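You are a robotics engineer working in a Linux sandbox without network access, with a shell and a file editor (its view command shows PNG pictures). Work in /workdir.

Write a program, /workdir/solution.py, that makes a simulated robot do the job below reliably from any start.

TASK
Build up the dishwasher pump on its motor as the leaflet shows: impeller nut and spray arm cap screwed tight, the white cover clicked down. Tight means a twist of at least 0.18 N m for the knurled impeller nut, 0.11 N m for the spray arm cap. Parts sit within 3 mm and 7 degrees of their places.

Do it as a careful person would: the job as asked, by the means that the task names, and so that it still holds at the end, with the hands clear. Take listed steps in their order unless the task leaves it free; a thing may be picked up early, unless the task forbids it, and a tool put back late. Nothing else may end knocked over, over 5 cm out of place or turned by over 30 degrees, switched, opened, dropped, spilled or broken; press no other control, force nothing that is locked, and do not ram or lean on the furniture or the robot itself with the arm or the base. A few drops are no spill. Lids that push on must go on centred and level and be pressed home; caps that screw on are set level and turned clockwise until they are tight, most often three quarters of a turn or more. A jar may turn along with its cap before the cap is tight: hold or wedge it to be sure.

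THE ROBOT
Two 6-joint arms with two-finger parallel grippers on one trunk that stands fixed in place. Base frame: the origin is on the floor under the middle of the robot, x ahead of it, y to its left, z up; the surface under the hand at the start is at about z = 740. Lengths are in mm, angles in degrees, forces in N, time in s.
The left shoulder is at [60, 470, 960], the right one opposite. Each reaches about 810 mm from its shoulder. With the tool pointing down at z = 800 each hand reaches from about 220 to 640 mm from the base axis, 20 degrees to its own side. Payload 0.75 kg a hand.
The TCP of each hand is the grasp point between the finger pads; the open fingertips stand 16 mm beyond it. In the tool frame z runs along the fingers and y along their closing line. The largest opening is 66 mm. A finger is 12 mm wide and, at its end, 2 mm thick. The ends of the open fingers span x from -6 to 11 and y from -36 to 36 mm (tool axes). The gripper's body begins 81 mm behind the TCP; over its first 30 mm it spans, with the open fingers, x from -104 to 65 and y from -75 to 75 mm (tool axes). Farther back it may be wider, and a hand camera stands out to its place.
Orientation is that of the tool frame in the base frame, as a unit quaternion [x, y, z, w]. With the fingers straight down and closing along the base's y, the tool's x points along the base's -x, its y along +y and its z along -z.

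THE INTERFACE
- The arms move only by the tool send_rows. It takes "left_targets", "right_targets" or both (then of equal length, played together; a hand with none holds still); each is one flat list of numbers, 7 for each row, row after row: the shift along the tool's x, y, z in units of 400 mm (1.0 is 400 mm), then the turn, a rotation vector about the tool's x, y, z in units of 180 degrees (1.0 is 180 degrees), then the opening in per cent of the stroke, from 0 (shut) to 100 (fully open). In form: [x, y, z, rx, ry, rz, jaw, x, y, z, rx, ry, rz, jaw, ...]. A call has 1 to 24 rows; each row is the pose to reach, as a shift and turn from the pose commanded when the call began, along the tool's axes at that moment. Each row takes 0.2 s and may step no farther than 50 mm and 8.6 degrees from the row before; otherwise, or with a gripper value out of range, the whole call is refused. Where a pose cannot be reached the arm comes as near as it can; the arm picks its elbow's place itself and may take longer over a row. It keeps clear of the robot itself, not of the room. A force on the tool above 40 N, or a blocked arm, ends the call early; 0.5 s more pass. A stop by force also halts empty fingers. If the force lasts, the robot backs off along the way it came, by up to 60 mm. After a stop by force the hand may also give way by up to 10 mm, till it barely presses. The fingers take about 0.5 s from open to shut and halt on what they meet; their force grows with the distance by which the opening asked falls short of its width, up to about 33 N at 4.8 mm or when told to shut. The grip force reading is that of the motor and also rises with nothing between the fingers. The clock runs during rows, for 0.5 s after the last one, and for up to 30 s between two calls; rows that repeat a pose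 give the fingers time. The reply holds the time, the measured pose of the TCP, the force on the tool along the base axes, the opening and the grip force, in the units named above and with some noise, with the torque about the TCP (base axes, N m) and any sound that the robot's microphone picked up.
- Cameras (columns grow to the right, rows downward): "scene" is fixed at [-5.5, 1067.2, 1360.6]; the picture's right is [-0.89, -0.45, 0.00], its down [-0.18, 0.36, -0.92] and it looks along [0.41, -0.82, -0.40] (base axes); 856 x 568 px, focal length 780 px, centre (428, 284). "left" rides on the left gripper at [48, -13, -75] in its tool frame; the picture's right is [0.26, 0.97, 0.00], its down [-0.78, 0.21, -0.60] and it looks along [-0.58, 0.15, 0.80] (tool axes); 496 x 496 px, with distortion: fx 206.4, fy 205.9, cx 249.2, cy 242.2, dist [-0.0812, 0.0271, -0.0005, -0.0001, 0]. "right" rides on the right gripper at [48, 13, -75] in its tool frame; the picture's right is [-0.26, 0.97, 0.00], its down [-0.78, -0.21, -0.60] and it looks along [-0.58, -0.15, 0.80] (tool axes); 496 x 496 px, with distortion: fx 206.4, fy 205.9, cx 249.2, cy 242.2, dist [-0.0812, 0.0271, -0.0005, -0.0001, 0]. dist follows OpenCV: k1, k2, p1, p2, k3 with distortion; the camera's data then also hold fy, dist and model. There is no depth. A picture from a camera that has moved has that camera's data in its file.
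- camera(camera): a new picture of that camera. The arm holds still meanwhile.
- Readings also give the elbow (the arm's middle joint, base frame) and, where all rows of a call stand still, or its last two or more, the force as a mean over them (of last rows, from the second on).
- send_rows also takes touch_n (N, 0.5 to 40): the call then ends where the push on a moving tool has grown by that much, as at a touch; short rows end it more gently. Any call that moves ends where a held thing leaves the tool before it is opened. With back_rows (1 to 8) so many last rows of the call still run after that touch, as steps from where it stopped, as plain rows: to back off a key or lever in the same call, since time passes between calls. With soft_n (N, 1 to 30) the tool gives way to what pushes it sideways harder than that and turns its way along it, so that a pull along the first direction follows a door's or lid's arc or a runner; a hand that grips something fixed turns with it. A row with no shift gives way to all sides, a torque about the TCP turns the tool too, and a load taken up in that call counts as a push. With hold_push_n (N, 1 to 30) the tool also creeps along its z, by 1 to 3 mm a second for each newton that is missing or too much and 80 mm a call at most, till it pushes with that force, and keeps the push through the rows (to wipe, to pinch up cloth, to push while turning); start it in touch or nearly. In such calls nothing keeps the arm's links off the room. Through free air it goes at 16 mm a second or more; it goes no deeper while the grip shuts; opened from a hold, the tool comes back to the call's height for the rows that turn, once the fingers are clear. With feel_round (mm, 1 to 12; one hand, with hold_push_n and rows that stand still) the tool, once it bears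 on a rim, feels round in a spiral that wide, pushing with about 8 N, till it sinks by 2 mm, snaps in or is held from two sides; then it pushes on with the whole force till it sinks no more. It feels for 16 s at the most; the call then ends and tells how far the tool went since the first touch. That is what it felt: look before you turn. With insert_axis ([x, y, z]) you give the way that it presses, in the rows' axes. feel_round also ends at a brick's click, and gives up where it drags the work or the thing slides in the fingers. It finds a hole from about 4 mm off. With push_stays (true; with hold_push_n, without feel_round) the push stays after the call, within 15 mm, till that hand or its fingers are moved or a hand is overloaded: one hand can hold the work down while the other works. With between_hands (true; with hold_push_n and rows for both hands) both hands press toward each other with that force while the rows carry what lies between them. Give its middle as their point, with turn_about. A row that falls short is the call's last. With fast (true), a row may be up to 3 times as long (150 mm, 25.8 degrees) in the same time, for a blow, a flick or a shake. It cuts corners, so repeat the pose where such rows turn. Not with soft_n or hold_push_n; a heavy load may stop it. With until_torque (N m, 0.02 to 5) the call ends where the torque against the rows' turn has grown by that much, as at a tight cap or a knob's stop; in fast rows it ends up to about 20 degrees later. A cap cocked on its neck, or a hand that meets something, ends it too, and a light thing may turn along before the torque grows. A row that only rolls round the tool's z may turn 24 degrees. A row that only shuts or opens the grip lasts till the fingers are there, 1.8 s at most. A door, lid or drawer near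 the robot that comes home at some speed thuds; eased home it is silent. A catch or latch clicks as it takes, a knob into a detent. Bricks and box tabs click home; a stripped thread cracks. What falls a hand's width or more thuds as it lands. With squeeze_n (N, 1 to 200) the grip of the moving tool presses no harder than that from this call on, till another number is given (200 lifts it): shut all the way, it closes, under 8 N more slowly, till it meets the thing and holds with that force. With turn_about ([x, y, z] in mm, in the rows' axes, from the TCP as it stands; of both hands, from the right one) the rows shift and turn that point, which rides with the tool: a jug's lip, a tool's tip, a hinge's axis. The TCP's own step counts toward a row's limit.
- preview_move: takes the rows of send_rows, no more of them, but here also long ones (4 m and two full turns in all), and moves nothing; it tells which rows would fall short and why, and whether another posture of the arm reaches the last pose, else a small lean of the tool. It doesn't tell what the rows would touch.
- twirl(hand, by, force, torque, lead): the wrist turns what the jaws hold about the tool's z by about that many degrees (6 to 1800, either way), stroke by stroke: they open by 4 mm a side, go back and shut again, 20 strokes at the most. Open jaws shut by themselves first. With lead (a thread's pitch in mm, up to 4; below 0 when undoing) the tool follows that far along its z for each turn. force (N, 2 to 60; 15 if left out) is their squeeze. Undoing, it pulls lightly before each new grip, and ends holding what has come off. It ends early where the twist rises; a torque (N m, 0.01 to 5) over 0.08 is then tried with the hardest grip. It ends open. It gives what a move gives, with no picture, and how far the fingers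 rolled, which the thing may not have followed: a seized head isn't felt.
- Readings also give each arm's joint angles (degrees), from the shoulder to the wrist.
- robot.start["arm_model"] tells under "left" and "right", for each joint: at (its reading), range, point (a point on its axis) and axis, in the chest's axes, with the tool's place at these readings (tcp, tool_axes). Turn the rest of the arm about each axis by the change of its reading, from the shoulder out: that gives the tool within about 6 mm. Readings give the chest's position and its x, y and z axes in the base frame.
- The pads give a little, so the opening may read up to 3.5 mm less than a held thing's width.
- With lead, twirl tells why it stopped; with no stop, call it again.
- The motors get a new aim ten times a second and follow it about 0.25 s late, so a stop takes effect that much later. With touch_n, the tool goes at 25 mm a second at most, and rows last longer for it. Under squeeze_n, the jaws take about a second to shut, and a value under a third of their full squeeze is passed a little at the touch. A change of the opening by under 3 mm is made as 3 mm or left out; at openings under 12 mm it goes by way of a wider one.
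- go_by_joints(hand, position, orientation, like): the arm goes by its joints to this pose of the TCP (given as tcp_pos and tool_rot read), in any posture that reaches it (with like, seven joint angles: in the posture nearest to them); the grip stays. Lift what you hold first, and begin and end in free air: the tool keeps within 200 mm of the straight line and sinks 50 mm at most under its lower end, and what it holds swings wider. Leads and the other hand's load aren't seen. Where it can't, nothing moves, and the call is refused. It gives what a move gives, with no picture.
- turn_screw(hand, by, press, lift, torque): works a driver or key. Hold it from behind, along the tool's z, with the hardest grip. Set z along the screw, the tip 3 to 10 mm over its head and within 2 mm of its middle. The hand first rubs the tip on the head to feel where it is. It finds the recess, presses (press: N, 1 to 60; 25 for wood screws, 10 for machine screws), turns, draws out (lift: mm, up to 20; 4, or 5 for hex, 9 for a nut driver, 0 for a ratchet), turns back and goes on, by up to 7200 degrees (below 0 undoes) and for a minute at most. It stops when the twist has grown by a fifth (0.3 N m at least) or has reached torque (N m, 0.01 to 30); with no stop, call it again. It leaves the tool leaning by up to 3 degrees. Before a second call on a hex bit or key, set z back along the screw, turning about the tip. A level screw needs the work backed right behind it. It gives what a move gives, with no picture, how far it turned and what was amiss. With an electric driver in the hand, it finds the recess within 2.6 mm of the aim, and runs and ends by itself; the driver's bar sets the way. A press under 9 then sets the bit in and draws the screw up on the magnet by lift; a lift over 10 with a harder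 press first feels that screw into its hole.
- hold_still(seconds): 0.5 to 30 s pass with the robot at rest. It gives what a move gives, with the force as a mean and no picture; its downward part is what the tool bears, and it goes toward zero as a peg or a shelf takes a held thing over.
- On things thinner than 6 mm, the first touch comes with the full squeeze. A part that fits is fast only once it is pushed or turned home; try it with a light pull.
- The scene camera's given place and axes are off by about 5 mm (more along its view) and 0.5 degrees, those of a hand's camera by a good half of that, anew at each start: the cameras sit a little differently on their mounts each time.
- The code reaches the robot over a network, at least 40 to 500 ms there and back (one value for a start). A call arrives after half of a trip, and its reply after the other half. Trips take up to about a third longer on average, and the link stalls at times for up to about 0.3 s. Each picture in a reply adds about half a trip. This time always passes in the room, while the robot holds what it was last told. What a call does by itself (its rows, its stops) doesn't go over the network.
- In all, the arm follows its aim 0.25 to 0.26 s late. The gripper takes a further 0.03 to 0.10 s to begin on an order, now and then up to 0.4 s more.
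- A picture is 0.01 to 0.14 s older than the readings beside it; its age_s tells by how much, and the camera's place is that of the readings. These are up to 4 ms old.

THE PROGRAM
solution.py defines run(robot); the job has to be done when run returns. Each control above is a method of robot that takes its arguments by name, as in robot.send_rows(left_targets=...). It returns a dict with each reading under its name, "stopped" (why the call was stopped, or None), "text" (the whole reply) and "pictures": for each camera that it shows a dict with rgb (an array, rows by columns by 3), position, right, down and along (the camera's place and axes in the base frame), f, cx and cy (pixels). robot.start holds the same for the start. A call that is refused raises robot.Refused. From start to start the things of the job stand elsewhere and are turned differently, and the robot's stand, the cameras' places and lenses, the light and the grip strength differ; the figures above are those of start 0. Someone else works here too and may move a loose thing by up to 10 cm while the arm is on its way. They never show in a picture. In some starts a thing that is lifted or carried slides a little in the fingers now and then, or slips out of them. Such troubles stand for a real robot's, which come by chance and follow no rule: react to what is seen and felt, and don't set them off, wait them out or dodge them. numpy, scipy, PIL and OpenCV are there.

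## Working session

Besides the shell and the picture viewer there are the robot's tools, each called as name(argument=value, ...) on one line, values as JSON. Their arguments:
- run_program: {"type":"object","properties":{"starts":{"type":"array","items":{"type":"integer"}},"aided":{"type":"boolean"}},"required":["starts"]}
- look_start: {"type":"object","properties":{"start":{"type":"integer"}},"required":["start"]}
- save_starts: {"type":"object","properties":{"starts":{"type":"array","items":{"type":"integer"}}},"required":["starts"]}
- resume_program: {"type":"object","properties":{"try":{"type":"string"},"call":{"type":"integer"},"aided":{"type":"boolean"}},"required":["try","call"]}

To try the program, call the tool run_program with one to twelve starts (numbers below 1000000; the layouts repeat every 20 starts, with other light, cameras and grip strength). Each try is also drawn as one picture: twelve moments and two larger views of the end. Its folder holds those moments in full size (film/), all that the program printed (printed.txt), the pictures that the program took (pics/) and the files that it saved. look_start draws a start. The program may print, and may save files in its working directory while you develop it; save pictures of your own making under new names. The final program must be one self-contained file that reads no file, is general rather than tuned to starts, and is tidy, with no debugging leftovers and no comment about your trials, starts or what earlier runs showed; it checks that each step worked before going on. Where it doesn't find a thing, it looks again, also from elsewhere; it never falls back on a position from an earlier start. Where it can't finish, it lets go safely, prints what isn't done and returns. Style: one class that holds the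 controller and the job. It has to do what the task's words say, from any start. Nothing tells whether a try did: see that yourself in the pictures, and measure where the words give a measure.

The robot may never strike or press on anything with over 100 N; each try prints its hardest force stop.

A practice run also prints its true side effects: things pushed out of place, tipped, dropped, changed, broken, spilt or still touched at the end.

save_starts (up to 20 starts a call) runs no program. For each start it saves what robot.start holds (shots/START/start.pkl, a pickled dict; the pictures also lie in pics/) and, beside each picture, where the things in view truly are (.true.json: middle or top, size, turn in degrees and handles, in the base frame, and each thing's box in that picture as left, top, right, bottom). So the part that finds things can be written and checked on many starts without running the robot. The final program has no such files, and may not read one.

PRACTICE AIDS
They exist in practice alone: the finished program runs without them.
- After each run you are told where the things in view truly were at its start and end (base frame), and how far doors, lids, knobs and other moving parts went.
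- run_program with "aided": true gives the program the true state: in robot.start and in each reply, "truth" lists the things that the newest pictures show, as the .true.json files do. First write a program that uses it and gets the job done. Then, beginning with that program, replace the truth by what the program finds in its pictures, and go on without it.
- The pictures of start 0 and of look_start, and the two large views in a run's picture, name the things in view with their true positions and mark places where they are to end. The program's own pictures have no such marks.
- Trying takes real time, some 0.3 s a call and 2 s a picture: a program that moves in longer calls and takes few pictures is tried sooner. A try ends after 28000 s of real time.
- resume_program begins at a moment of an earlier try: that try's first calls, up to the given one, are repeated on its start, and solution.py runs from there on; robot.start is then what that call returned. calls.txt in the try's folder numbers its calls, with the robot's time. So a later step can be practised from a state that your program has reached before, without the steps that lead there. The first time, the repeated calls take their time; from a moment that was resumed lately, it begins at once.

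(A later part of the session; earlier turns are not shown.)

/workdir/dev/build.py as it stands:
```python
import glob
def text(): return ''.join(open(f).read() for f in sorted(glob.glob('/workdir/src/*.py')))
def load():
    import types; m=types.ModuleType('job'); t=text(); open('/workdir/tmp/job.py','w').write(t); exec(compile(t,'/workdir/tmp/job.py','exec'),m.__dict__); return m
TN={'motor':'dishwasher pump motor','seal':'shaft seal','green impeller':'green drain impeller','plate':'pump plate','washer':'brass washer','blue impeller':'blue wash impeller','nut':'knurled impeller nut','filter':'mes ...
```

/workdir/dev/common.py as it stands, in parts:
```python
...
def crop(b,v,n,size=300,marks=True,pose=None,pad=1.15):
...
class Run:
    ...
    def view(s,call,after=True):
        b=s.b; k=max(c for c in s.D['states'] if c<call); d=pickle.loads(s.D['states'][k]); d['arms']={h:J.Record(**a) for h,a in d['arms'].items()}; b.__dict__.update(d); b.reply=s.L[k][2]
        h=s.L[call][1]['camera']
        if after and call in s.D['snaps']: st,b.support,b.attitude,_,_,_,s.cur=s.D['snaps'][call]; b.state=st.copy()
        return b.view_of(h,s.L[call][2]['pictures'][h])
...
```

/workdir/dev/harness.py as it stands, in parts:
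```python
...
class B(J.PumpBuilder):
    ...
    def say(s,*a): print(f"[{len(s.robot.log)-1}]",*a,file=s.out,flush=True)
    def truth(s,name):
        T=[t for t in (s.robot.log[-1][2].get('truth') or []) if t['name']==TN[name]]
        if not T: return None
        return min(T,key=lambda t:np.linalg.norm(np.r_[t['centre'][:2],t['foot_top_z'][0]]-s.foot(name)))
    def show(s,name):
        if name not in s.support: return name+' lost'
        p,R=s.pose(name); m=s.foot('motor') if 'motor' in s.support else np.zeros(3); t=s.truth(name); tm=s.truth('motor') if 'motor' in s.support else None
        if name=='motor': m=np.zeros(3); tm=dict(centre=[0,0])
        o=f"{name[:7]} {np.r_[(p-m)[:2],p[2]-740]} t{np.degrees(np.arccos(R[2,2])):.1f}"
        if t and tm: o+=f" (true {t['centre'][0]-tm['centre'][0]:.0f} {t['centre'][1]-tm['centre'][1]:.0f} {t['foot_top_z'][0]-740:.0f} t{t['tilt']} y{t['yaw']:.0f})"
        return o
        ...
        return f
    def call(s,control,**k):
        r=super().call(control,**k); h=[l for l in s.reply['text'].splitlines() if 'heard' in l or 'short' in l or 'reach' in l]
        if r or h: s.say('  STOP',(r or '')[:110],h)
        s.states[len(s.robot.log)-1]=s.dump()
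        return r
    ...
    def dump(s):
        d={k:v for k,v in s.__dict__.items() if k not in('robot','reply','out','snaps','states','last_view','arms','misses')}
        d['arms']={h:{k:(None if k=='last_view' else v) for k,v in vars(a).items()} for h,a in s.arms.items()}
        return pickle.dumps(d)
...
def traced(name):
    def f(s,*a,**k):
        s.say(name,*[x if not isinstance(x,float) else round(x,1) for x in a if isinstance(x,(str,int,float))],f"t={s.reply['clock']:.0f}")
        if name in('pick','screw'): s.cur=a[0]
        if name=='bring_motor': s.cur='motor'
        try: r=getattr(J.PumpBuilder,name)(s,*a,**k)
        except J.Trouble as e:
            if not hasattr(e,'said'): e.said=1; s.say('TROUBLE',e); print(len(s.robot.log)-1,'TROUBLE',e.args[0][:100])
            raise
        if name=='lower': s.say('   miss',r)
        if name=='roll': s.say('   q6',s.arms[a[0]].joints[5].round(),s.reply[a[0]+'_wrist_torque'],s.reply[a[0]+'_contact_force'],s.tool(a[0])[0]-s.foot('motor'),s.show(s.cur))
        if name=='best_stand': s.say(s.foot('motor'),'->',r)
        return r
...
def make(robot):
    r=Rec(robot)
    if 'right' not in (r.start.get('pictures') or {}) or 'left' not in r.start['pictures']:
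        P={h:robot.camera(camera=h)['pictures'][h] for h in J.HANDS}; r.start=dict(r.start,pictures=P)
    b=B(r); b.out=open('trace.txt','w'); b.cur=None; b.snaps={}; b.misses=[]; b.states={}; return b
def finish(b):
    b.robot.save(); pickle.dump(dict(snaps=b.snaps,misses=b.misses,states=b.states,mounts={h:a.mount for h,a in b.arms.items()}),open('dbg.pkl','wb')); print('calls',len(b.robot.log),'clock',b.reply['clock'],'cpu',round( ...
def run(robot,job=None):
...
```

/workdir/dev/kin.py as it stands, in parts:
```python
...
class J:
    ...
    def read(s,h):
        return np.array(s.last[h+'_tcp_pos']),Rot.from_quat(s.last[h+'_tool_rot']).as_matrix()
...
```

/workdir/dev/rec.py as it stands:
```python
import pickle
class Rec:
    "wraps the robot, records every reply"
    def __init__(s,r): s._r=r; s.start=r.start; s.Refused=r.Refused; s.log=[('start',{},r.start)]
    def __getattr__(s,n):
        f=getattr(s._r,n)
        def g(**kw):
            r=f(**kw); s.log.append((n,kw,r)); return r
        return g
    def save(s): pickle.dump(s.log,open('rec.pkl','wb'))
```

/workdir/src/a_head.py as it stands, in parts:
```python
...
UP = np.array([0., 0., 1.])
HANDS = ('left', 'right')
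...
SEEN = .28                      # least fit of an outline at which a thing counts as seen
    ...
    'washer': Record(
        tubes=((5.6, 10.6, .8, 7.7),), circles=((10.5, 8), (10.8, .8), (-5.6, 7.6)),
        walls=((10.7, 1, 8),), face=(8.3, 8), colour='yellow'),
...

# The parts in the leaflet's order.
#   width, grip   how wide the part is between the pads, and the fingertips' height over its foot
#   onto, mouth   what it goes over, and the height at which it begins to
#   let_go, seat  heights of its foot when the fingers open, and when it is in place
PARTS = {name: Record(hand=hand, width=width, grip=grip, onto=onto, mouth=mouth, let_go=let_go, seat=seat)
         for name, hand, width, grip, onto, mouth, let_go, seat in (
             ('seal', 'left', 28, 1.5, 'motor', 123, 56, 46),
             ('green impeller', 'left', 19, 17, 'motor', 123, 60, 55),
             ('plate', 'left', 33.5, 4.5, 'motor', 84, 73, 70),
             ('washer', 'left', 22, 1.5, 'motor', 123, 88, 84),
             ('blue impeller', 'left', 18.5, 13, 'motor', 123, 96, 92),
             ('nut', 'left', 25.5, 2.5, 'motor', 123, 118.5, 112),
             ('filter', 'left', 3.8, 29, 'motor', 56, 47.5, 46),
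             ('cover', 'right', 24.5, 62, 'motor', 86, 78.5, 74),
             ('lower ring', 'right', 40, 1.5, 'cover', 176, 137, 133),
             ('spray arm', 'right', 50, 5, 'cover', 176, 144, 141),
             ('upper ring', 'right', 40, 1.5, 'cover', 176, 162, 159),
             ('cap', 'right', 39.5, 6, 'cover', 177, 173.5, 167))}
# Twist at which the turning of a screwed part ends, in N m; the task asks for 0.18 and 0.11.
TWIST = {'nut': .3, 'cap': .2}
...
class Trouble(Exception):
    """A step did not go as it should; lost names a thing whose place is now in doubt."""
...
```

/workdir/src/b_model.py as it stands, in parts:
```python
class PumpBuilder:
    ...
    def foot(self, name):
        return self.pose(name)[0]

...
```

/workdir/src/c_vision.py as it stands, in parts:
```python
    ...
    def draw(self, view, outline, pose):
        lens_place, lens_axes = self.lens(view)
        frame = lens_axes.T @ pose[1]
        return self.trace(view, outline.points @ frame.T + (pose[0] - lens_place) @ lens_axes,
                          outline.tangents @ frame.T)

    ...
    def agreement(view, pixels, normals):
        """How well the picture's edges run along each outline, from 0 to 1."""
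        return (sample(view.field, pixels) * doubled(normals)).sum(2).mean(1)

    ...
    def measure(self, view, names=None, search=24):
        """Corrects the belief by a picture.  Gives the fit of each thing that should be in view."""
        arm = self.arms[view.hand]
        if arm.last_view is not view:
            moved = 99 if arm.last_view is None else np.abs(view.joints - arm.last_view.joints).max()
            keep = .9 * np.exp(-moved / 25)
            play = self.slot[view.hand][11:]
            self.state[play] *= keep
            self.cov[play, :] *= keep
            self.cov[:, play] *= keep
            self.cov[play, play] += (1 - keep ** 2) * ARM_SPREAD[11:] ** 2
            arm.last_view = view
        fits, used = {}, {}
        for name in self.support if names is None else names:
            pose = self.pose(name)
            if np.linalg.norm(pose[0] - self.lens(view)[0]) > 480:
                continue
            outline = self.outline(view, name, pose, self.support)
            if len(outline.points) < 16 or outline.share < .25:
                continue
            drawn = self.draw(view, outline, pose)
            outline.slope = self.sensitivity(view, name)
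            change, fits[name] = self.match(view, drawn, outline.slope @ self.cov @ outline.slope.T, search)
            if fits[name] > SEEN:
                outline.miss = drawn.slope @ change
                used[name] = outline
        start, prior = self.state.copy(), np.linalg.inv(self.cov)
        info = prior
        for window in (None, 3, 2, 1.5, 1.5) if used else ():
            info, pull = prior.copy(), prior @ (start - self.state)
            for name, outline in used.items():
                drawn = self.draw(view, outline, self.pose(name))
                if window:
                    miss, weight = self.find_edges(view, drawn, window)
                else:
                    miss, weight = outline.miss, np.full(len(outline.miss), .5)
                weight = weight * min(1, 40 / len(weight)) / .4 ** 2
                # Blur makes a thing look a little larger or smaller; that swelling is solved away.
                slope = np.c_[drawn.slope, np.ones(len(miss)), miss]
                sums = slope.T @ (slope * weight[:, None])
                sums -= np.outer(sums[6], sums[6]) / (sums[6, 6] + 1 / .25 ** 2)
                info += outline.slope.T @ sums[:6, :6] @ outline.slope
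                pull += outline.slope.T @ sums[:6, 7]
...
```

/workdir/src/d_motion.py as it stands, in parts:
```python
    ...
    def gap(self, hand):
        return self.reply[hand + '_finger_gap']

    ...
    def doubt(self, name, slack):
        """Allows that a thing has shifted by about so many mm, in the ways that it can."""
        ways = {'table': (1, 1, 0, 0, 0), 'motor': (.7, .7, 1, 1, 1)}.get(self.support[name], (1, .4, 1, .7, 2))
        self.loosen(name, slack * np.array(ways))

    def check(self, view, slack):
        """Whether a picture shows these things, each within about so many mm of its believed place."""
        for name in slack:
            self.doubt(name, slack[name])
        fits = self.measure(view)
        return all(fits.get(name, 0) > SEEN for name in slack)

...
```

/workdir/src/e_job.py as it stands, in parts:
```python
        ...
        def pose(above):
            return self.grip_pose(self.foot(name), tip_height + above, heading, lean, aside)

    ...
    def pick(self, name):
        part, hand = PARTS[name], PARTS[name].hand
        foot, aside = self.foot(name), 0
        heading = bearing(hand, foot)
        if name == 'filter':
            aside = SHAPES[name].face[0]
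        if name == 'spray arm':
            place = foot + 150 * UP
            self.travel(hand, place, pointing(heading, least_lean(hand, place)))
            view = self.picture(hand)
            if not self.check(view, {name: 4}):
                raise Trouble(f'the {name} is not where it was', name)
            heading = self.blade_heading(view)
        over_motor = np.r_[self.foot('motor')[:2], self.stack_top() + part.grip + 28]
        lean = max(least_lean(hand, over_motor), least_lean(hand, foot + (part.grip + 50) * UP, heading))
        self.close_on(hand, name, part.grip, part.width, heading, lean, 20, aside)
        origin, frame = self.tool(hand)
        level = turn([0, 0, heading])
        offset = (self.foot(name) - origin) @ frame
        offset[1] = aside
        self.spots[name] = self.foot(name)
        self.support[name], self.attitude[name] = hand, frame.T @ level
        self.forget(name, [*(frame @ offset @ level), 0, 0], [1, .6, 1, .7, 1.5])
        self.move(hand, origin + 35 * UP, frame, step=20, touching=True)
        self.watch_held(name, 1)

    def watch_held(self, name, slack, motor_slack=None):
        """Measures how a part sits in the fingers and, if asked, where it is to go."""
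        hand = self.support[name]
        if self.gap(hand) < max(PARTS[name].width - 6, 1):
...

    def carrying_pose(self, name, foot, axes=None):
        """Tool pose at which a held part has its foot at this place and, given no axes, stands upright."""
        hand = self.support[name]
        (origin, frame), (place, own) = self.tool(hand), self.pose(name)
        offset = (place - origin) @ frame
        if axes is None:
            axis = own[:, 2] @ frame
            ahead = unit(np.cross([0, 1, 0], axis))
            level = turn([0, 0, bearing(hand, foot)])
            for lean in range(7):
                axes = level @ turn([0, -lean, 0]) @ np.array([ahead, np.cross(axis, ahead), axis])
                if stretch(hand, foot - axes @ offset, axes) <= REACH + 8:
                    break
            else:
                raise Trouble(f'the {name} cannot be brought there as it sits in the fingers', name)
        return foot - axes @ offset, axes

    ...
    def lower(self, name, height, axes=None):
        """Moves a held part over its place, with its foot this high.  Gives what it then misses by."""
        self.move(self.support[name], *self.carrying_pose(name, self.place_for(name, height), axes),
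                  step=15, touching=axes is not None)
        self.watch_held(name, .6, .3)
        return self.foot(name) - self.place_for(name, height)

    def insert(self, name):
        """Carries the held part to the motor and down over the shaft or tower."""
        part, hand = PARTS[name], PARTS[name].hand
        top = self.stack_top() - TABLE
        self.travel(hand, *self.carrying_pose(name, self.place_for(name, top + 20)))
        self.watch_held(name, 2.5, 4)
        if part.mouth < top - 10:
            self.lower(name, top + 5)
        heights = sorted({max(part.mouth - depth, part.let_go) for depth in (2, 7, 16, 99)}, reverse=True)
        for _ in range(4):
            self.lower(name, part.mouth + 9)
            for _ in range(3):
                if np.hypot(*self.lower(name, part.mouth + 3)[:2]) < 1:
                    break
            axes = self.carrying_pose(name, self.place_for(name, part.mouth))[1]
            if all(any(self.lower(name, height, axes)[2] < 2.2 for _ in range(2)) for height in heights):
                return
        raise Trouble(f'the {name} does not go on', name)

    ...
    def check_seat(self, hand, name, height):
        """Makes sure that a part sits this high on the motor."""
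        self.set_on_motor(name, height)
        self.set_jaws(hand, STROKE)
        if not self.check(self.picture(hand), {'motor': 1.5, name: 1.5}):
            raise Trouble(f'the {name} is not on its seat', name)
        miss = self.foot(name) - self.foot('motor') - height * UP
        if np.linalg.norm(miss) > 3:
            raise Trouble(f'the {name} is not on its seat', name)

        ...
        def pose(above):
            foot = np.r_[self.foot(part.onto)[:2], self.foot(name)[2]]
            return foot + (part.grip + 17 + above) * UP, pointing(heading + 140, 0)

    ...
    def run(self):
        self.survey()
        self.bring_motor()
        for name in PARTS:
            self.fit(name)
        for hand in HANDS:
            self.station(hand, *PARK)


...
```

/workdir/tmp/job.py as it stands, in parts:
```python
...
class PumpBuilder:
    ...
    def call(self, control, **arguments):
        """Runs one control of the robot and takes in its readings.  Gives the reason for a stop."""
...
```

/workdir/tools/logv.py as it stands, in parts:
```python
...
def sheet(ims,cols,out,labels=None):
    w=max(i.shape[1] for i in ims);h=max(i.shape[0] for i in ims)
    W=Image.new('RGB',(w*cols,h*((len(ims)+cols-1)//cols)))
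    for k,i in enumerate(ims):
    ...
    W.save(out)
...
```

```bash
cd /workdir; cut -c1-190 runs/022_start8/trace.txt | head -150
```

```text
[0] survey t=0
[28] bring_motor t=32
[28] best_stand t=32
[28] [376.   12.1 740. ] -> [376.   12.1 740. ]
[28] pick seal t=32
[28] close_on left seal 1.5 28 -47.6 0 20 0 t=32
[33]   look seal [-50.8 167.3   3.9] t0.0 (true -51 168 4 t0 y-92) | motor [375.5  11.9  -0. ] t0.1 (true 372 11 0 t0 y-97) mot.62 sea.68 gap 65.9 F [0.0, -1.1, 1.1]
[37]   look seal [-50.8 167.4   3.6] t0.0 (true -51 168 4 t0 y-92) | motor [375.6  11.9  -0. ] t0.1 (true 372 11 0 t0 y-97) mot.61 sea.71 gap 48.0 F [-0.4, -0.1, 1.8]
[41]    shut 24.6 tool miss [-1.1 -0.7 -0.5] F [-1.2, 2.4, -0.5]
[44]   look seal [-50.  167.2  37.1] t0.9 (true -51 169 39 t0 y-92) | motor [375.6  11.9  -0. ] t0.1 (true 372 11 0 t0 y-97) sea.55 gap 24.6 F [-0.1, -0.3, -2.3]
[44] insert seal t=52
[50]   look seal [  0.2   0.4 142.1] t1.1 (true -1 2 145 t1 y-100) | motor [375.8  12.7  -0. ] t0.1 (true 372 11 0 t0 y-97) mot.71 sea.52 gap 24.6 F [-4.5, 5.1, -1.0]
[50] lower seal 132 t=58
[52]   look seal [  0.3   0.7 129.9] t0.7 (true -1 2 131 t2 y-100) | motor [375.6  12.8  -0. ] t0.1 (true 372 11 0 t0 y-97) mot.71 sea.44 gap 24.6 F [1.2, -1.4, 0.7]
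[52]    miss [ 0.3  0.7 -2.1]
[52] lower seal 126 t=60
[54]   look seal [ -0.6   0.3 124.6] t0.3 (true -2 2 127 t3 y-100) | motor [375.6  12.8  -0. ] t0.1 (true 372 11 0 t0 y-97) mot.71 sea.40 gap 24.6 F [-3.2, 6.6, -0.9]
[54]    miss [-0.6  0.3 -1.4]
[54] lower seal 121 t=61
[56]   look seal [  0.4   0.9 119.6] t0.1 (true -1 2 122 t3 y-100) | motor [375.7  12.8  -0. ] t0.1 (true 372 11 0 t0 y-97) mot.72 sea.50 gap 24.6 F [-2.5, 2.7, 0.7]
[56]    miss [ 0.4  0.9 -1.4]
[56] lower seal 116 t=62
[58]   look seal [  0.2   0.1 116.2] t0.5 (true -1 1 118 t3 y-100) | motor [375.7  12.7  -0. ] t0.1 (true 372 11 0 t0 y-97) mot.70 sea.51 gap 24.6 F [3.7, -5.4, -0.1]
[58]    miss [0.2 0.1 0.2]
[58] lower seal 107 t=64
[60]   look seal [ -0.    0.  109.3] t0.7 (true -1 1 110 t2 y-100) | motor [375.7  12.7  -0. ] t0.1 (true 372 11 0 t0 y-97) mot.70 sea.53 gap 25.9 F [0.1, -2.4, 3.9]
[60]    miss [-0.   0.   2.3]
[60] lower seal 107 t=65
[62]   look seal [  0.7   0.1 107.5] t0.9 (true 0 0 107 t3 y-100) | motor [375.7  12.7  -0. ] t0.1 (true 372 11 0 t0 y-97) mot.70 sea.48 gap 26.4 F [-1.4, 1.0, 1.3]
[62]    miss [0.7 0.1 0.5]
[62] lower seal 56 t=66
[67]   look seal [ 0.1  0.4 53.4] t1.5 (true 0 1 53 t3 y-99) | motor [375.7  12.6  -0. ] t0.1 (true 372 11 0 t0 y-97) mot.55 sea.46 gap 26.4 F [1.2, -1.6, 1.6]
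[67]    miss [ 0.1  0.4 -2.6]
[67] let_go left t=70
[73] check_seat left seal 46 t=77
[75]   look seal [-0.1  0.1 47. ] t2.1 (true 0 1 46 t0 y-99) | motor [375.6  12.6  -0. ] t0.1 (true 372 11 0 t0 y-97) mot.73 sea.48 gap 65.9 F [-0.8, 1.3, -1.1]
[75] pick green impeller t=78
[75] close_on left green impeller 17 19 -30.8 0 20 0 t=78
[80]   look green i [ 19.4 258.    4.2] t0.1 (true 19 259 4 t0 y-63) | motor [375.6  12.7  -0. ] t0.1 (true 372 11 0 t0 y-97) gre.55 gap 65.9 F [0.2, -0.2, 0.7]
[84]   look green i [ 19.8 257.5   4.1] t0.1 (true 19 259 4 t0 y-63) | motor [375.5  12.7  -0. ] t0.1 (true 372 11 0 t0 y-97) gre.47 gap 39.0 F [0.1, -0.6, 1.1]
[88]    shut 19.0 tool miss [-1.   0.2 -1.9] F [1.7, 0.2, 6.0]
[91]   look green i [ 21.1 256.9  40. ] t0.2 (true 20 258 39 t0 y-64) | motor [375.5  12.7  -0. ] t0.1 (true 372 11 0 t0 y-97) gre.58 gap 19.0 F [-0.2, 0.5, -1.3]
[91] insert green impeller t=95
[98]   look green i [ -0.7   0.7 142.4] t0.1 (true -1 1 141 t0 y-88) | motor [375.7  12.7  -0. ] t0.1 (true 372 11 0 t0 y-97) gre.61 mot.72 gap 19.0 F [-3.5, 5.9, -1.2]
[98] lower green impeller 132 t=102
[100]   look green i [  0.3   0.6 128.7] t0.2 (true 0 1 127 t0 y-88) | motor [375.6  12.8  -0. ] t0.1 (true 372 11 0 t0 y-97) gre.60 mot.72 gap 19.0 F [0.8, -1.7, 1.4]
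[100]    miss [ 0.3  0.6 -3.3]
[100] lower green impeller 126 t=103
[102]   look green i [  0.7   1.  122.2] t0.3 (true 1 1 121 t0 y-88) | motor [375.7  12.9  -0. ] t0.1 (true 372 11 0 t0 y-97) gre.61 mot.72 gap 19.0 F [1.4, -0.6, 0.7]
[102]    miss [ 0.7  1.  -3.8]
[102] lower green impeller 126 t=104
[104]   look green i [ -0.8   0.3 126.1] t0.4 (true -1 0 124 t0 y-88) | motor [375.6  12.7  -0. ] t0.1 (true 372 11 0 t0 y-97) gre.59 mot.72 gap 19.0 F [-2.2, 3.9, -1.8]
[104]    miss [-0.8  0.3  0.1]
[104] lower green impeller 121 t=106
[106]   look green i [  0.1   0.1 121.6] t0.3 (true 0 0 120 t0 y-88) | motor [375.6  12.8  -0. ] t0.1 (true 372 11 0 t0 y-97) gre.62 mot.71 gap 19.0 F [4.0, -6.6, 0.0]
[106]    miss [0.1 0.1 0.6]
[106] lower green impeller 116 t=107
[108]   look green i [ -0.1   1.3 113.3] t0.3 (true 0 1 112 t0 y-88) | motor [375.6  12.7  -0. ] t0.1 (true 372 11 0 t0 y-97) gre.59 mot.70 gap 19.0 F [-1.3, 0.6, 1.0]
[108]    miss [-0.1  1.3 -2.7]
[108] lower green impeller 107 t=108
[110]   look green i [ -0.2   0.2 107.5] t2.4 (true 0 1 106 t0 y-88) | motor [375.7  12.6  -0. ] t0.1 (true 372 11 0 t0 y-97) gre.60 mot.68 gap 19.0 F [2.0, -3.5, -0.3]
[110]    miss [-0.2  0.2  0.5]
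[110] lower green impeller 60 t=110
[115]   look green i [ 0.2 -0.3 58.8] t2.6 (true 0 1 58 t1 y-88) | motor [375.6  12.6  -0. ] t0.1 (true 372 11 0 t0 y-97) gre.56 mot.65 gap 19.0 F [0.7, -1.5, 1.2]
[115]    miss [ 0.2 -0.3 -1.2]
[115] let_go left t=114
[120] check_seat left green impeller 55 t=119
[122]   look green i [ 0.6 -0.4 53.7] t1.8 (true 0 1 55 t0 y-88) | motor [375.6  12.6  -0. ] t0.1 (true 372 11 0 t0 y-97) gre.66 mot.73 gap 65.9 F [1.3, -0.6, -1.3]
[122] pick plate t=120
[122] close_on left plate 4.5 33.5 -13.1 0 20 0 t=120
[128]   look plate [ -5.  385.2   3.5] t0.0 (true -6 387 4 t0 y-50) | motor [375.6  12.6  -0. ] t0.1 (true 372 11 0 t0 y-97) pla.80 gap 65.9 F [1.4, -0.9, 1.6]
[132]   look plate [ -4.9 385.3   3.7] t0.0 (true -6 387 4 t0 y-50) | motor [375.6  12.6  -0. ] t0.1 (true 372 11 0 t0 y-97) pla.77 gap 53.4 F [0.4, -0.3, 0.6]
[135]    shut 32.8 tool miss [-1.4  0.7 -1.8] F [-0.5, 0.0, 2.2]
[138]   look plate [ -4.2 385.4  38.8] t0.9 (true -5 387 38 t1 y-50) | motor [375.6  12.6  -0. ] t0.1 (true 372 11 0 t0 y-97) pla.72 gap 32.8 F [1.8, -0.7, -3.0]
[138] insert plate t=137
[146]   look plate [ -0.    1.4 142.5] t0.3 (true -1 2 141 t0 y-92) | motor [375.6  12.6  -0. ] t0.1 (true 372 11 0 t0 y-97) mot.73 pla.67 gap 32.8 F [-4.2, 5.5, -0.9]
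[146] lower plate 128.0 t=146
[148]   look plate [ -0.6   0.5 125.6] t0.0 (true -1 1 125 t0 y-92) | motor [375.6  12.6  -0. ] t0.1 (true 372 11 0 t0 y-97) mot.70 pla.68 gap 32.8 F [1.8, -1.4, 0.6]
[148]    miss [-0.6  0.5 -2.4]
[148] lower plate 93 t=147
[152]   look plate [ 0.4  0.3 92.1] t0.1 (true 0 1 91 t0 y-92) | motor [375.6  12.6  -0. ] t0.1 (true 372 11 0 t0 y-97) mot.71 pla.69 gap 32.8 F [0.9, -0.6, 1.0]
[152]    miss [ 0.4  0.3 -0.9]
[152] lower plate 87 t=150
[154]   look plate [-0.3  0.7 85.7] t0.1 (true -1 1 85 t1 y-92) | motor [375.7  12.5  -0. ] t0.1 (true 372 11 0 t0 y-97) mot.71 pla.69 gap 32.8 F [0.2, 0.9, 1.7]
[154]    miss [-0.3  0.7 -1.3]
[154] lower plate 82 t=151
[156]   look plate [ 1.   0.6 82.3] t0.1 (true 0 1 81 t0 y-92) | motor [375.6  12.4  -0. ] t0.1 (true 372 11 0 t0 y-97) mot.71 pla.70 gap 32.8 F [-3.7, 4.6, 1.3]
[156]    miss [1.  0.6 0.3]
[156] lower plate 77 t=153
[158]   look plate [ 0.2 -0.2 76.5] t0.4 (true 0 0 76 t0 y-92) | motor [375.6  12.5  -0. ] t0.1 (true 372 11 0 t0 y-97) mot.68 pla.70 gap 32.8 F [1.2, -1.1, -0.2]
[158]    miss [ 0.2 -0.2 -0.5]
[158] lower plate 73 t=154
[160]   look plate [ 0.3 -0.  72.8] t0.3 (true 0 0 72 t0 y-92) | motor [375.7  12.4  -0. ] t0.1 (true 372 11 0 t0 y-97) mot.67 pla.70 gap 32.8 F [-0.4, 1.3, 0.4]
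[160]    miss [ 0.3 -0.  -0.2]
[160] let_go left t=155
[165] check_seat left plate 70 t=161
[167]   look plate [ 0.3  0.2 70.4] t0.4 (true 0 1 70 t0 y-92) | motor [375.5  12.6  -0. ] t0.1 (true 372 11 0 t0 y-97) gre.38 mot.74 pla.80 gap 65.8 F [-0.3, 1.2, -1.3]
[167] pick washer t=162
[167] close_on left washer 1.5 22 -41.1 0 20 0 t=162
[171]   look washer [ 18.4 165.2   3.6] t0.3 (true 19 166 4 t0 y-92) | motor [375.5  12.6  -0. ] t0.1 (true 372 11 0 t0 y-97) was.71 gap 65.8 F [0.9, -0.3, 0.8]
[175]   look washer [ 18.6 165.2   3.6] t0.3 (true 19 166 4 t0 y-92) | motor [375.5  12.6  -0. ] t0.1 (true 372 11 0 t0 y-97) was.67 gap 43.5 F [1.2, -0.9, 0.9]
[178]    shut 20.6 tool miss [ 0.1  1.2 -2.2] F [-1.1, 1.0, 5.0]
[181]   look washer [ 20.  166.   40.4] t1.1 (true 20 166 40 t0 y-90) | motor [375.5  12.6  -0. ] t0.1 (true 372 11 0 t0 y-97) was.63 gap 20.6 F [-0.8, 0.3, -1.2]
[181] insert washer t=176
[188]   look washer [ -0.4   0.2 141. ] t3.2 (true 0 0 138 t1 y-104) | motor [375.5  12.5  -0. ] t0.1 (true 372 11 0 t0 y-97) gre.47 was.54 mot.78 pla.77 gap 20.6 F [0.3, 1.4, 0.6]
[188] lower washer 132 t=183
[190]   look washer [  0.2   0.4 133.9] t1.2 (true 1 0 129 t4 y-104) | motor [375.6  12.5  -0. ] t0.1 (true 372 11 0 t0 y-97) gre.50 was.54 mot.78 pla.78 gap 20.6 F [-3.9, 7.1, -0.5]
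[190]    miss [0.2 0.4 1.9]
[190] lower washer 126 t=184
[192]   look washer [  0.4   0.3 125.2] t0.9 (true 1 0 121 t5 y-104) | motor [375.6  12.5  -0. ] t0.1 (true 372 11 0 t0 y-97) gre.47 was.53 mot.74 pla.80 gap 20.6 F [-4.2, 6.6, -0.8]
[192]    miss [ 0.4  0.3 -0.8]
[192] lower washer 121 t=186
[194]   look washer [  0.    0.6 121. ] t2.8 (true 1 0 116 t7 y-103) | motor [375.5  12.5  -0. ] t0.1 (true 372 11 0 t0 y-97) was.50 mot.73 pla.81 gap 20.6 F [3.7, -6.9, 0.0]
[194]    miss [0.  0.6 0. ]
[194] lower washer 116 t=187
[196]   look washer [ -0.4   0.4 116. ] t2.5 (true 0 0 110 t7 y-103) | motor [375.5  12.4  -0. ] t0.1 (true 372 11 0 t0 y-97) was.47 mot.74 pla.81 gap 20.6 F [0.8, -2.3, 1.8]
[196]    miss [-0.4  0.4 -0. ]
[196] lower washer 107 t=188
[198]   look washer [ -1.4   1.  109.9] t3.6 (true 0 0 102 t11 y-103) | motor [375.5  12.5  -0. ] t0.1 (true 372 11 0 t0 y-97) was.43 mot.74 pla.81 gap 20.8 F [-2.5, 2.0, 5.7]
[198]    miss [-1.4  1.   2.9]
[198] lower washer 107 t=190
[200]   look washer [ -1.5   0.9 108.3] t6.2 (true 0 0 102 t10 y-101) | motor [375.6  12.3  -0. ] t0.1 (true 372 11 0 t0 y-97) was.44 mot.74 pla.79 gap 20.6 F [-9.6, 11.0, 4.0]
[200]    miss [-1.5  0.9  1.3]
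[200] lower washer 88 t=191
[203]   look washer [-2.3  1.7 88.8] t9.2 (true 0 0 83 t8 y-101) | motor [375.6  12.3  -0. ] t0.1 (true 372 11 0 t0 y-97) was.58 mot.71 pla.77 gap 20.6 F [-1.9, 1.1, 3.4]
[203]    miss [-2.3  1.7  0.8]
[203] let_go left t=193
[208] check_seat left washer 84 t=198
[210]   look washer [-0.7  0.7 87.4] t1.0 (true 0 1 84 t0 y-100) | motor [375.4  12.2  -0. ] t0.1 (true 372 11 0 t0 y-97) was.66 mot.74 pla.77 gap 65.8 F [-1.9, 2.6, -2.4]
[210] TROUBLE the washer is not on its seat
```

```bash
cd /workdir && export OMP_NUM_THREADS=1 && cat > dev/crops.py <<'E'
from common import *
# python dev/crops.py RUN [name] call... : raw and marked crops of the current part
R=Run(sys.argv[1]); ims=[]; lab=[]; nm=[a for a in sys.argv[2:] if not a.isdigit()]
C=[int(a) for a in sys.argv[2:] if a.isdigit()]
for m in(False,True):
  for c in C:
    v=R.view(c); b=R.b; ims.append(crop(b,v,nm[0] if nm else b.cur,min(300,1500//len(C)),m,pad=1.4)); lab.append(c)
sheet(ims,len(C),'/workdir/tmp/s.png',lab)
E
python dev/crops.py 022_start8 175 181 190 200 210; cat > dev/miss.py <<'E'
from common import *
M=pickle.load(open(f'/workdir/runs/{sys.argv[1]}/dbg.pkl','rb'))['misses']
for m in M:
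    if int(sys.argv[2])<=m[0]<=int(sys.argv[3]): print(m[0],'T' if m[2].get('touching') else ' ',m[3].round(1),m[4][:,1],m[4][:,2],m[4][:,4],round(m[5]))
E
python dev/miss.py 022_start8 76 120
```

```text
78   [ 0.8 -0.5 -0.7] [0.02 0.36] [-0.24  0.05] [0.03 0.23] 419
79   [-1.   0.8 -2. ] [0.02 0.21] [-0.24  0.05] [0.01 0.23] 400
83   [-0.4  0.2 -1. ] [0.02 0.03] [-0.24  0.09] [-0.04  0.23] 395
86   [-0.4  0.1  0.3] [ 0.02 -0.03] [-0.24  0.11] [-0.09  0.23] 394
87 T [-0.6  0.  -0.5] [ 0.02 -0.03] [-0.24  0.11] [-0.09  0.23] 394
90 T [1.4 0.1 0.6] [ 0.02 -0.03] [-0.24  0.11] [-0.09  0.23] 396
94   [ 0.7 -0.   1.5] [-0.14 -0.03] [-0.03  0.11] [-0.09  0.11] 424
97   [-0.4 -1.1 -0.7] [-0.14  0.24] [-0.21  0.11] [-0.09  0.18] 579
99   [-0.3 -0.  -2.5] [-0.14  0.23] [-0.21  0.03] [-0.03  0.18] 576
101   [ 0.2  0.7 -2.8] [-0.14  0.13] [-0.21 -0.01] [0.01 0.18] 574
103   [-0.1 -1.2  0.1] [-0.14  0.13] [-0.14 -0.01] [0.01 0.13] 574
105 T [ 0.1 -0.2  0.7] [-0.14  0.13] [-0.14 -0.01] [0.01 0.13] 573
107 T [-0.3  0.1 -2.3] [-0.14  0.13] [-0.14 -0.01] [0.01 0.13] 571
109 T [-0.3 -0.6  0.1] [-0.14  0.13] [-0.14 -0.01] [0.01 0.13] 570
114 T [ 0.3 -0.8  0.1] [-0.14  0.13] [-0.14 -0.01] [0.01 0.13] 562
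118 T [ 0.1 -0.   1.8] [-0.14  0.13] [-0.14 -0.01] [0.01 0.13] 563
120   [-0.2  0.2  1.6] [0.15 0.13] [-0.21 -0.01] [0.01 0.19] 574
```

View /workdir/tmp/s.png

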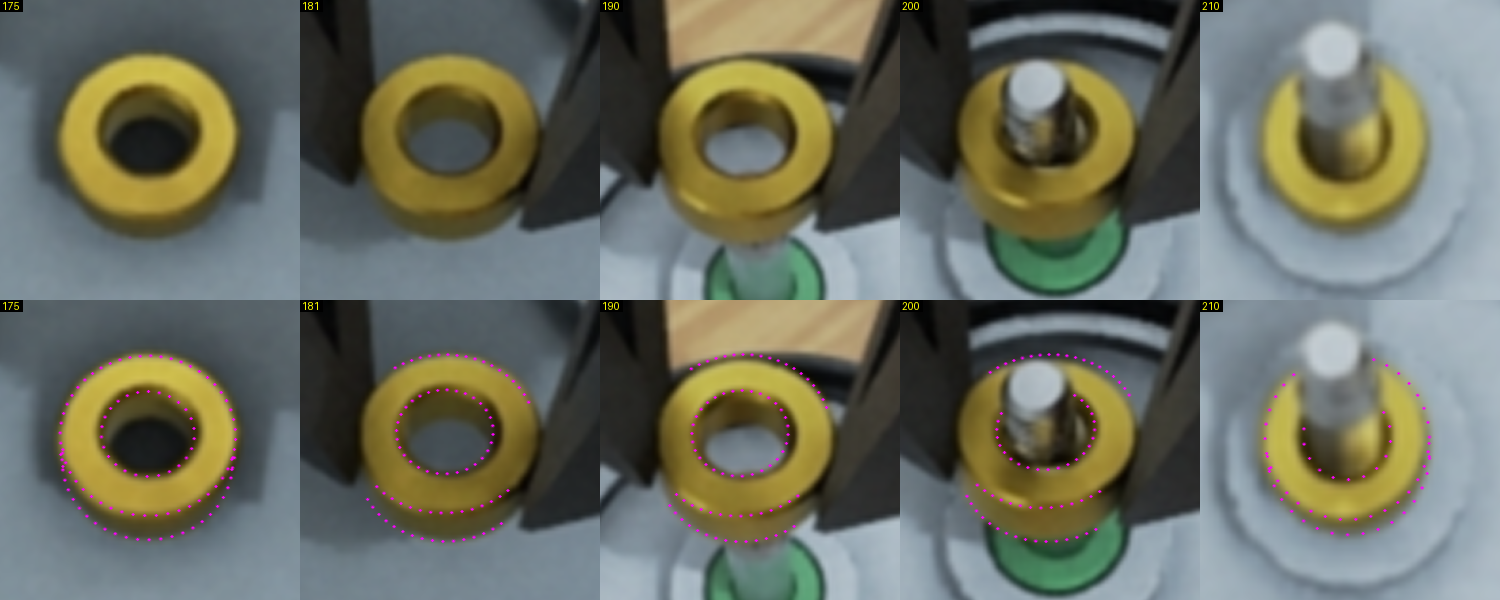

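```bash
cd /workdir && python - <<'E'
p='/workdir/src/c_vision.py'; t=open(p).read()
t=t.replace('''        """Corrects the belief by a picture.  Gives the fit of each thing that should be in view."""''','''        """Corrects the belief by a picture of these things, or of all that are not in a hand.

        Gives the fit of each one that should be in view.
        """''')
t=t.replace('''        for name in self.support if names is None else names:
''','''        for name in names or [name for name in self.support if self.support[name] not in HANDS]:
''')
t=t.replace('''            drawn = self.draw(view, outline, self.pose(name))
            fits[name] = self.agreement(view, drawn.pixels[None], drawn.normals)[0]
        return fits
''','''            fits[name] = self.fit_of(view, name, outline)
        return fits

    def fit_of(self, view, name, outline=None):
        """How well a picture shows a thing just where it is believed to be."""
        outline = outline or self.outline(view, name, self.pose(name), self.support)
        if len(outline.points) < 16:
            return 0
        drawn = self.draw(view, outline, self.pose(name))
        return self.agreement(view, drawn.pixels[None], drawn.normals)[0]

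    def follow(self, view, name):
        """Measures a part anew where the picture shows that it has shifted.  Gives its fit."""
        fit = self.fit_of(view, name)
        for slack in (1, 4):
            kept = self.state.copy(), self.cov.copy()
            self.doubt(name, slack)
            better = self.measure(view, [name]).get(name, 0)
            if better > max(fit + .1, SEEN):
                fit = better
            else:
                self.state, self.cov = kept
        return fit
''')
open(p,'w').write(t)
p='/workdir/src/d_motion.py'; t=open(p).read()
t=t.replace("'motor': (.7, .7, 1, 1, 1)}.get(self.support[name], (1, .4, 1, .7, 2))","'motor': (.15, .15, 1, .7, .7)}.get(self.support[name], (.8, .3, 1, .5, 2))")
open(p,'w').write(t)
p='/workdir/src/e_job.py'; t=open(p).read()
a=t.index("        self.watch_held(name, 1)"); b=t.index("    def carrying_pose")
t=t[:a]+'''        view = self.picture(hand)
        self.measure(view, [name])
        self.check_hold(view, name)

    def check_hold(self, view, name):
        if self.gap(view.hand) < max(PARTS[name].width - 6, 1):
            raise Trouble(f'the {name} slipped out', name)
        if self.follow(view, name) < SEEN:
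            raise Trouble(f'the {name} sits askew in the fingers', name)

    def watch(self, name, slack):
        """Measures how a part sits in the fingers, and the motor, which may be so many mm off."""
        view = self.picture(self.support[name])
        self.check_hold(view, name)
        self.doubt('motor', slack)
        fits = self.measure(view)
        if max(fits.get(other, 0) for other in ('motor', PARTS[name].onto)) < SEEN:
            raise Trouble('the motor is not where it was', 'motor')

'''+t[b:]
t=t.replace("self.watch_held(name, .6, .3)","self.watch(name, .3)").replace("self.watch_held(name, 2.5, 4)","self.watch(name, 4)")
t=t.replace("heading, lean, 20, aside)","heading, lean, part.squeeze, aside)").replace("[1, .6, 1, .7, 1.5])","[.8, .6, .8, .5, 1])")
t=t.replace('''        if not self.check(self.picture(hand), {'motor': 1.5, name: 1.5}):
            raise Trouble(f'the {name} is not on its seat', name)
        miss = self.foot(name) - self.foot('motor') - height * UP
        if np.linalg.norm(miss) > 3:
            raise''','''        view = self.picture(hand)
        self.check(view, {'motor': 1.5})
        if self.follow(view, name) < SEEN or np.linalg.norm(self.foot(name) - self.foot('motor') - height * UP) > 3:
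            raise''')
open(p,'w').write(t)
p='/workdir/src/a_head.py'; t=open(p).read()
a=t.index("# The parts in the leaflet"); b=t.index("# Twist at")
t=t[:a]+'''# The parts in the leaflet's order.
#   width, grip   how wide the part is between the pads, and the fingertips' height over its foot
#   onto, mouth   what it goes over, and the height at which it begins to
#   let_go, seat  heights of its foot when the fingers open, and when it is in place
PARTS = {name: Record(**dict(zip(('hand', 'width', 'grip', 'squeeze', 'onto', 'mouth', 'let_go', 'seat'), row)))
         for name, *row in (
             ('seal', 'left', 28, 2, 10, 'motor', 123, 56, 46),
             ('green impeller', 'left', 19, 17, 20, 'motor', 123, 60, 55),
             ('plate', 'left', 33.5, 5, 20, 'motor', 84, 73, 70),
             ('washer', 'left', 22, 2, 20, 'motor', 123, 88, 84),
             ('blue impeller', 'left', 18.5, 13, 20, 'motor', 123, 96, 92),
             ('nut', 'left', 25.5, 3, 20, 'motor', 123, 118.5, 112),
             ('filter', 'left', 3.8, 29, 20, 'motor', 56, 47.5, 46),
             ('cover', 'right', 24.5, 62, 30, 'motor', 86, 78.5, 74),
             ('lower ring', 'right', 40, 2, 20, 'cover', 176, 137, 133),
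             ('spray arm', 'right', 50, 5, 25, 'cover', 176, 144, 141),
             ('upper ring', 'right', 40, 2, 20, 'cover', 176, 162, 159),
             ('cap', 'right', 39.5, 6, 20, 'cover', 177, 173.5, 167))}
'''+t[b:]
t=t.replace("circles=((10.5, 8), (10.8, .8), (-5.6, 7.6))","circles=((10.6, 8), (10.9, .8), (-6, 7.8))")
open(p,'w').write(t)

p='/workdir/dev/harness.py'; t=open(p).read()
a=t.index("    def show(s,name):"); b=t.index("    def call(s,control")
t=t[:a]+'''    def show(s,name,hand='left'):
        if name not in s.support: return name+' lost'
        p,R=s.pose(name); m=s.foot('motor') if 'motor' in s.support else np.zeros(3); t=s.truth(name); tm=s.truth('motor') if 'motor' in s.support else None
        if name=='motor': m=np.zeros(3); tm=dict(centre=[0,0])
        o="%.1f %.1f %.1f t%.1f"%(*(p-m)[:2],p[2]-740,np.degrees(np.arccos(R[2,2])))
        if t and tm: o+=f" ({t['centre'][0]-tm['centre'][0]:.0f} {t['centre'][1]-tm['centre'][1]:.0f} {t['foot_top_z'][0]-740:.0f} t{t['tilt']})"
        return o
    def picture(s,hand):
        s.flush(); v=super().picture(hand); v.call=len(s.robot.log)-1; s.pending=v; return v
    def flush(s):
        v=s.pending; s.pending=None
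        if v is None or not s.cur: return
        f=lambda n:('%.2f'%s.fit_of(v,n))[1:] if n in s.support else '-'
        s.say(' ',s.show(s.cur),f(s.cur),'m'+f('motor'),'g%.1f'%s.gap(v.hand),'Fz%.0f'%s.reply[v.hand+'_contact_force'][2],*s.notes); s.notes=[]
        s.snaps[v.call]=(s.state.copy(),dict(s.support),dict(s.attitude),v.hand,v.joints,v.gap,s.cur)
    def follow(s,view,name):
        p=s.foot(name); f=super().follow(view,name)
        if (p!=s.foot(name)).any(): s.notes.append(f'SHIFT{s.foot(name)-p}')
        return f
'''+t[b:]
t=t.replace("        r=super().call(control,**k);","        s.flush(); r=super().call(control,**k);")
t=t.replace("""        s.say(name,*[x if not isinstance(x,float) else round(x,1) for x in a if isinstance(x,(str,int,float))],f"t={s.reply['clock']:.0f}")""","""        s.flush()
        if name=='lower': s.notes.append(f'->{a[1]:.0f}')
        elif name=='close_on': s.say(name,a[0],'head %.0f lean %.0f'%(a[4],a[5]))
        elif name not in('let_go','insert'): s.say(name,*[x if not isinstance(x,float) else round(x,1) for x in a if isinstance(x,(str,int,float))])""")
t=t.replace("        if name=='lower': s.say('   miss',r)\n","").replace("e.said=1; s.say(","e.said=1; s.flush(); s.say(")
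t=t.replace("'arms','misses')","'arms','misses','pending','notes')").replace("b.snaps={};","b.snaps={}; b.pending=None; b.notes=[];")
t=t.replace("def finish(b):\n    ","def finish(b):\n    b.flush(); ")
open(p,'w').write(t)
E
sed -i "s/self.fit(name)$/self.fit(name)/" src/e_job.py; python -c "
import sys; sys.path.insert(0,'dev'); import harness"
```

```text
(no output)
```

run_program(starts=[8], aided=true)

```text
start 8: the program ran to its end; ended at 80 s after 72 calls; force stops 0; side effects: none; picture: runs/023_start8/film.png
truly, at the start (base frame, mm): dishwasher pump motor middle [372.0, 11.0, 801.0], turned -97.0 degrees; shaft seal middle [321.0, 179.0, 748.0], turned -92.0 degrees; green drain impeller middle [391.0, 270.0, 758.0], turned -63.0 degrees; pump plate middle [366.0, 398.0, 750.0], turned -50.0 degrees; brass washer middle [391.0, 177.0, 748.0], turned -92.0 degrees; blue wash impeller middle [476.0, 205.0, 754.0], turned -92.0 degrees; mesh filter middle [510.0, 354.0, 766.0], turned -92.0 degrees; red bearing ring middle [373.0, -165.0, 748.0], turned -91.0 degrees; red bearing ring middle [322.0, -278.0, 748.0], turned 25.0 degrees; spray arm middle [399.0, -351.0, 753.0], turned -1.0 degrees; knurled impeller nut middle [556.0, 203.0, 750.0], turned -92.0 degrees; pump cover middle [482.0, -208.0, 795.0], turned -91.0 degrees; spray arm cap middle [292.0, -204.0, 757.0], turned -91.0 degrees; spray arm tray middle [401.0, -266.0, 746.0], turned -91.0 degrees; wide pump tray middle [439.0, 291.0, 746.0], turned -92.0 degrees; pump leaflet middle [720.0, -2.0, 873.0], turned -90.0 degrees
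truly, at the end (base frame, mm): dishwasher pump motor middle [372.0, 11.0, 801.0], turned -97.0 degrees; shaft seal middle [372.0, 12.0, 791.0], turned -100.0 degrees; green drain impeller middle [391.0, 270.0, 758.0], turned -63.0 degrees; pump plate middle [366.0, 398.0, 750.0], turned -50.0 degrees; brass washer middle [391.0, 177.0, 748.0], turned -92.0 degrees; blue wash impeller middle [476.0, 205.0, 754.0], turned -92.0 degrees; mesh filter middle [510.0, 354.0, 766.0], turned -92.0 degrees; red bearing ring middle [373.0, -165.0, 748.0], turned -91.0 degrees; red bearing ring middle [322.0, -278.0, 748.0], turned 25.0 degrees; spray arm middle [399.0, -351.0, 753.0], turned -1.0 degrees; knurled impeller nut middle [556.0, 203.0, 750.0], turned -92.0 degrees; pump cover middle [482.0, -208.0, 795.0], turned -91.0 degrees; spray arm cap middle [292.0, -204.0, 757.0], turned -91.0 degrees; spray arm tray middle [401.0, -266.0, 746.0], turned -91.0 degrees; wide pump tray middle [439.0, 291.0, 746.0], turned -92.0 degrees; pump leaflet middle [720.0, -2.0, 873.0], turned -90.0 degrees
72 TROUBLE the seal is not on its seat
calls 73 clock 79.2 cpu 14
```

```bash
cd /workdir; cut -c1-150 runs/023_start8/trace.txt | sed -n '/pick washer/,$p'; grep SHIFT runs/023_start8/trace.txt | head
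```

```text
[64]   0.0 0.0 46.0 t0.0 (0 1 59 t0) .10 m.60 g26.6 Fz2 ->56 SHIFT[-0.4  0.2  1.1]
[72]   -0.2 0.4 50.0 t8.1 (0 1 46 t0) .61 m.73 g65.6 Fz-1 SHIFT[-0.   0.5  3.9]
```

```bash
cd /workdir && export OMP_NUM_THREADS=1; cut -c1-150 runs/023_start8/trace.txt; python dev/crops.py 023_start8 37 44 50 64 72
```

```text
[0] survey
[28] bring_motor
[28] best_stand
[28] [375.7  12.9 740. ] -> [375.7  12.9 740. ]
[28] pick seal
[28] close_on left head -48 lean 0
[33]   -51.1 167.5 3.7 t0.0 (-51 168 4 t0) .70 m.64 g65.9 Fz2
[37]   -51.0 167.4 3.6 t0.0 (-51 168 4 t0) .68 m.61 g48.0 Fz1
[40]    shut 25.8 tool miss [ 0.8  2.1 -1.8] F [0.7, 0.0, 5.8]
[43]   -47.0 167.8 38.1 t0.4 (-48 169 40 t0) .62 m.52 g25.8 Fz-2
[49]   0.8 0.2 143.4 t0.2 (0 1 145 t0) .55 m.72 g25.8 Fz-2
[51]   0.2 -0.2 131.3 t0.2 (-1 1 133 t0) .46 m.72 g25.8 Fz1 ->132
[53]   0.9 0.3 127.1 t0.4 (0 1 129 t0) .43 m.72 g25.8 Fz2 ->126
[55]   0.2 0.6 121.1 t0.4 (-1 2 123 t0) .45 m.70 g25.8 Fz1 ->121
[57]   -0.0 -0.2 115.7 t0.1 (-1 1 117 t0) .45 m.69 g25.8 Fz-2 ->116
[59]   0.8 -0.1 105.7 t0.2 (0 1 107 t0) .42 m.71 g26.6 Fz2 ->107
[64]   0.0 0.0 46.0 t0.0 (0 1 59 t0) .10 m.60 g26.6 Fz2 ->56 SHIFT[-0.4  0.2  1.1]
[70] check_seat left seal 46
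[72]   -0.2 0.4 50.0 t8.1 (0 1 46 t0) .61 m.73 g65.6 Fz-1 SHIFT[-0.   0.5  3.9]
[72] TROUBLE the seal is not on its seatTraceback (most recent call last):
  File "/workdir/dev/crops.py", line 7, in <module>
    v=R.view(c); b=R.b; ims.append(crop(b,v,nm[0] if nm else b.cur,min(300,1500//len(C)),m,pad=1.4)); lab.append(c)
  File "/workdir/dev/common.py", line 37, in view
    h=s.L[call][1]['camera']
      ~~~~~~~~~~~~^^^^^^^^^^
KeyError: 'camera'
```

View /workdir/tmp/s.png

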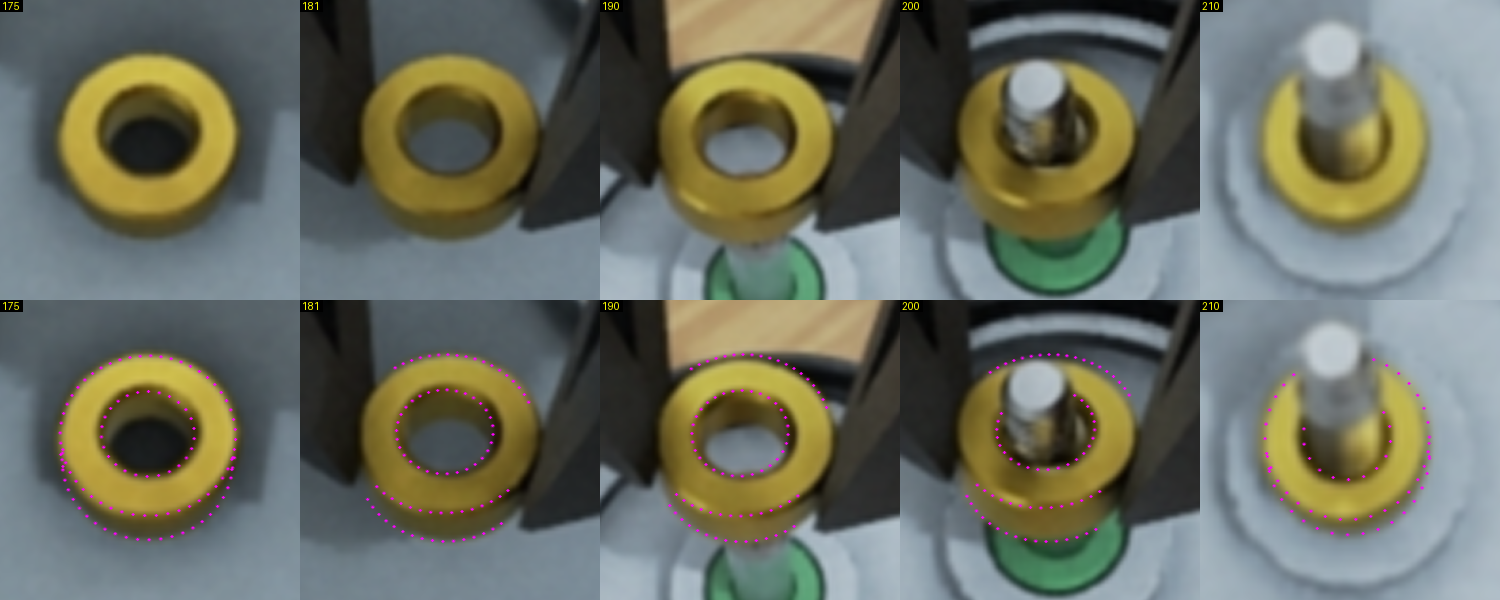

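```bash
cd /workdir && export OMP_NUM_THREADS=1; python dev/crops.py 023_start8 37 43 51 59 72
```

```text
(no output)
```

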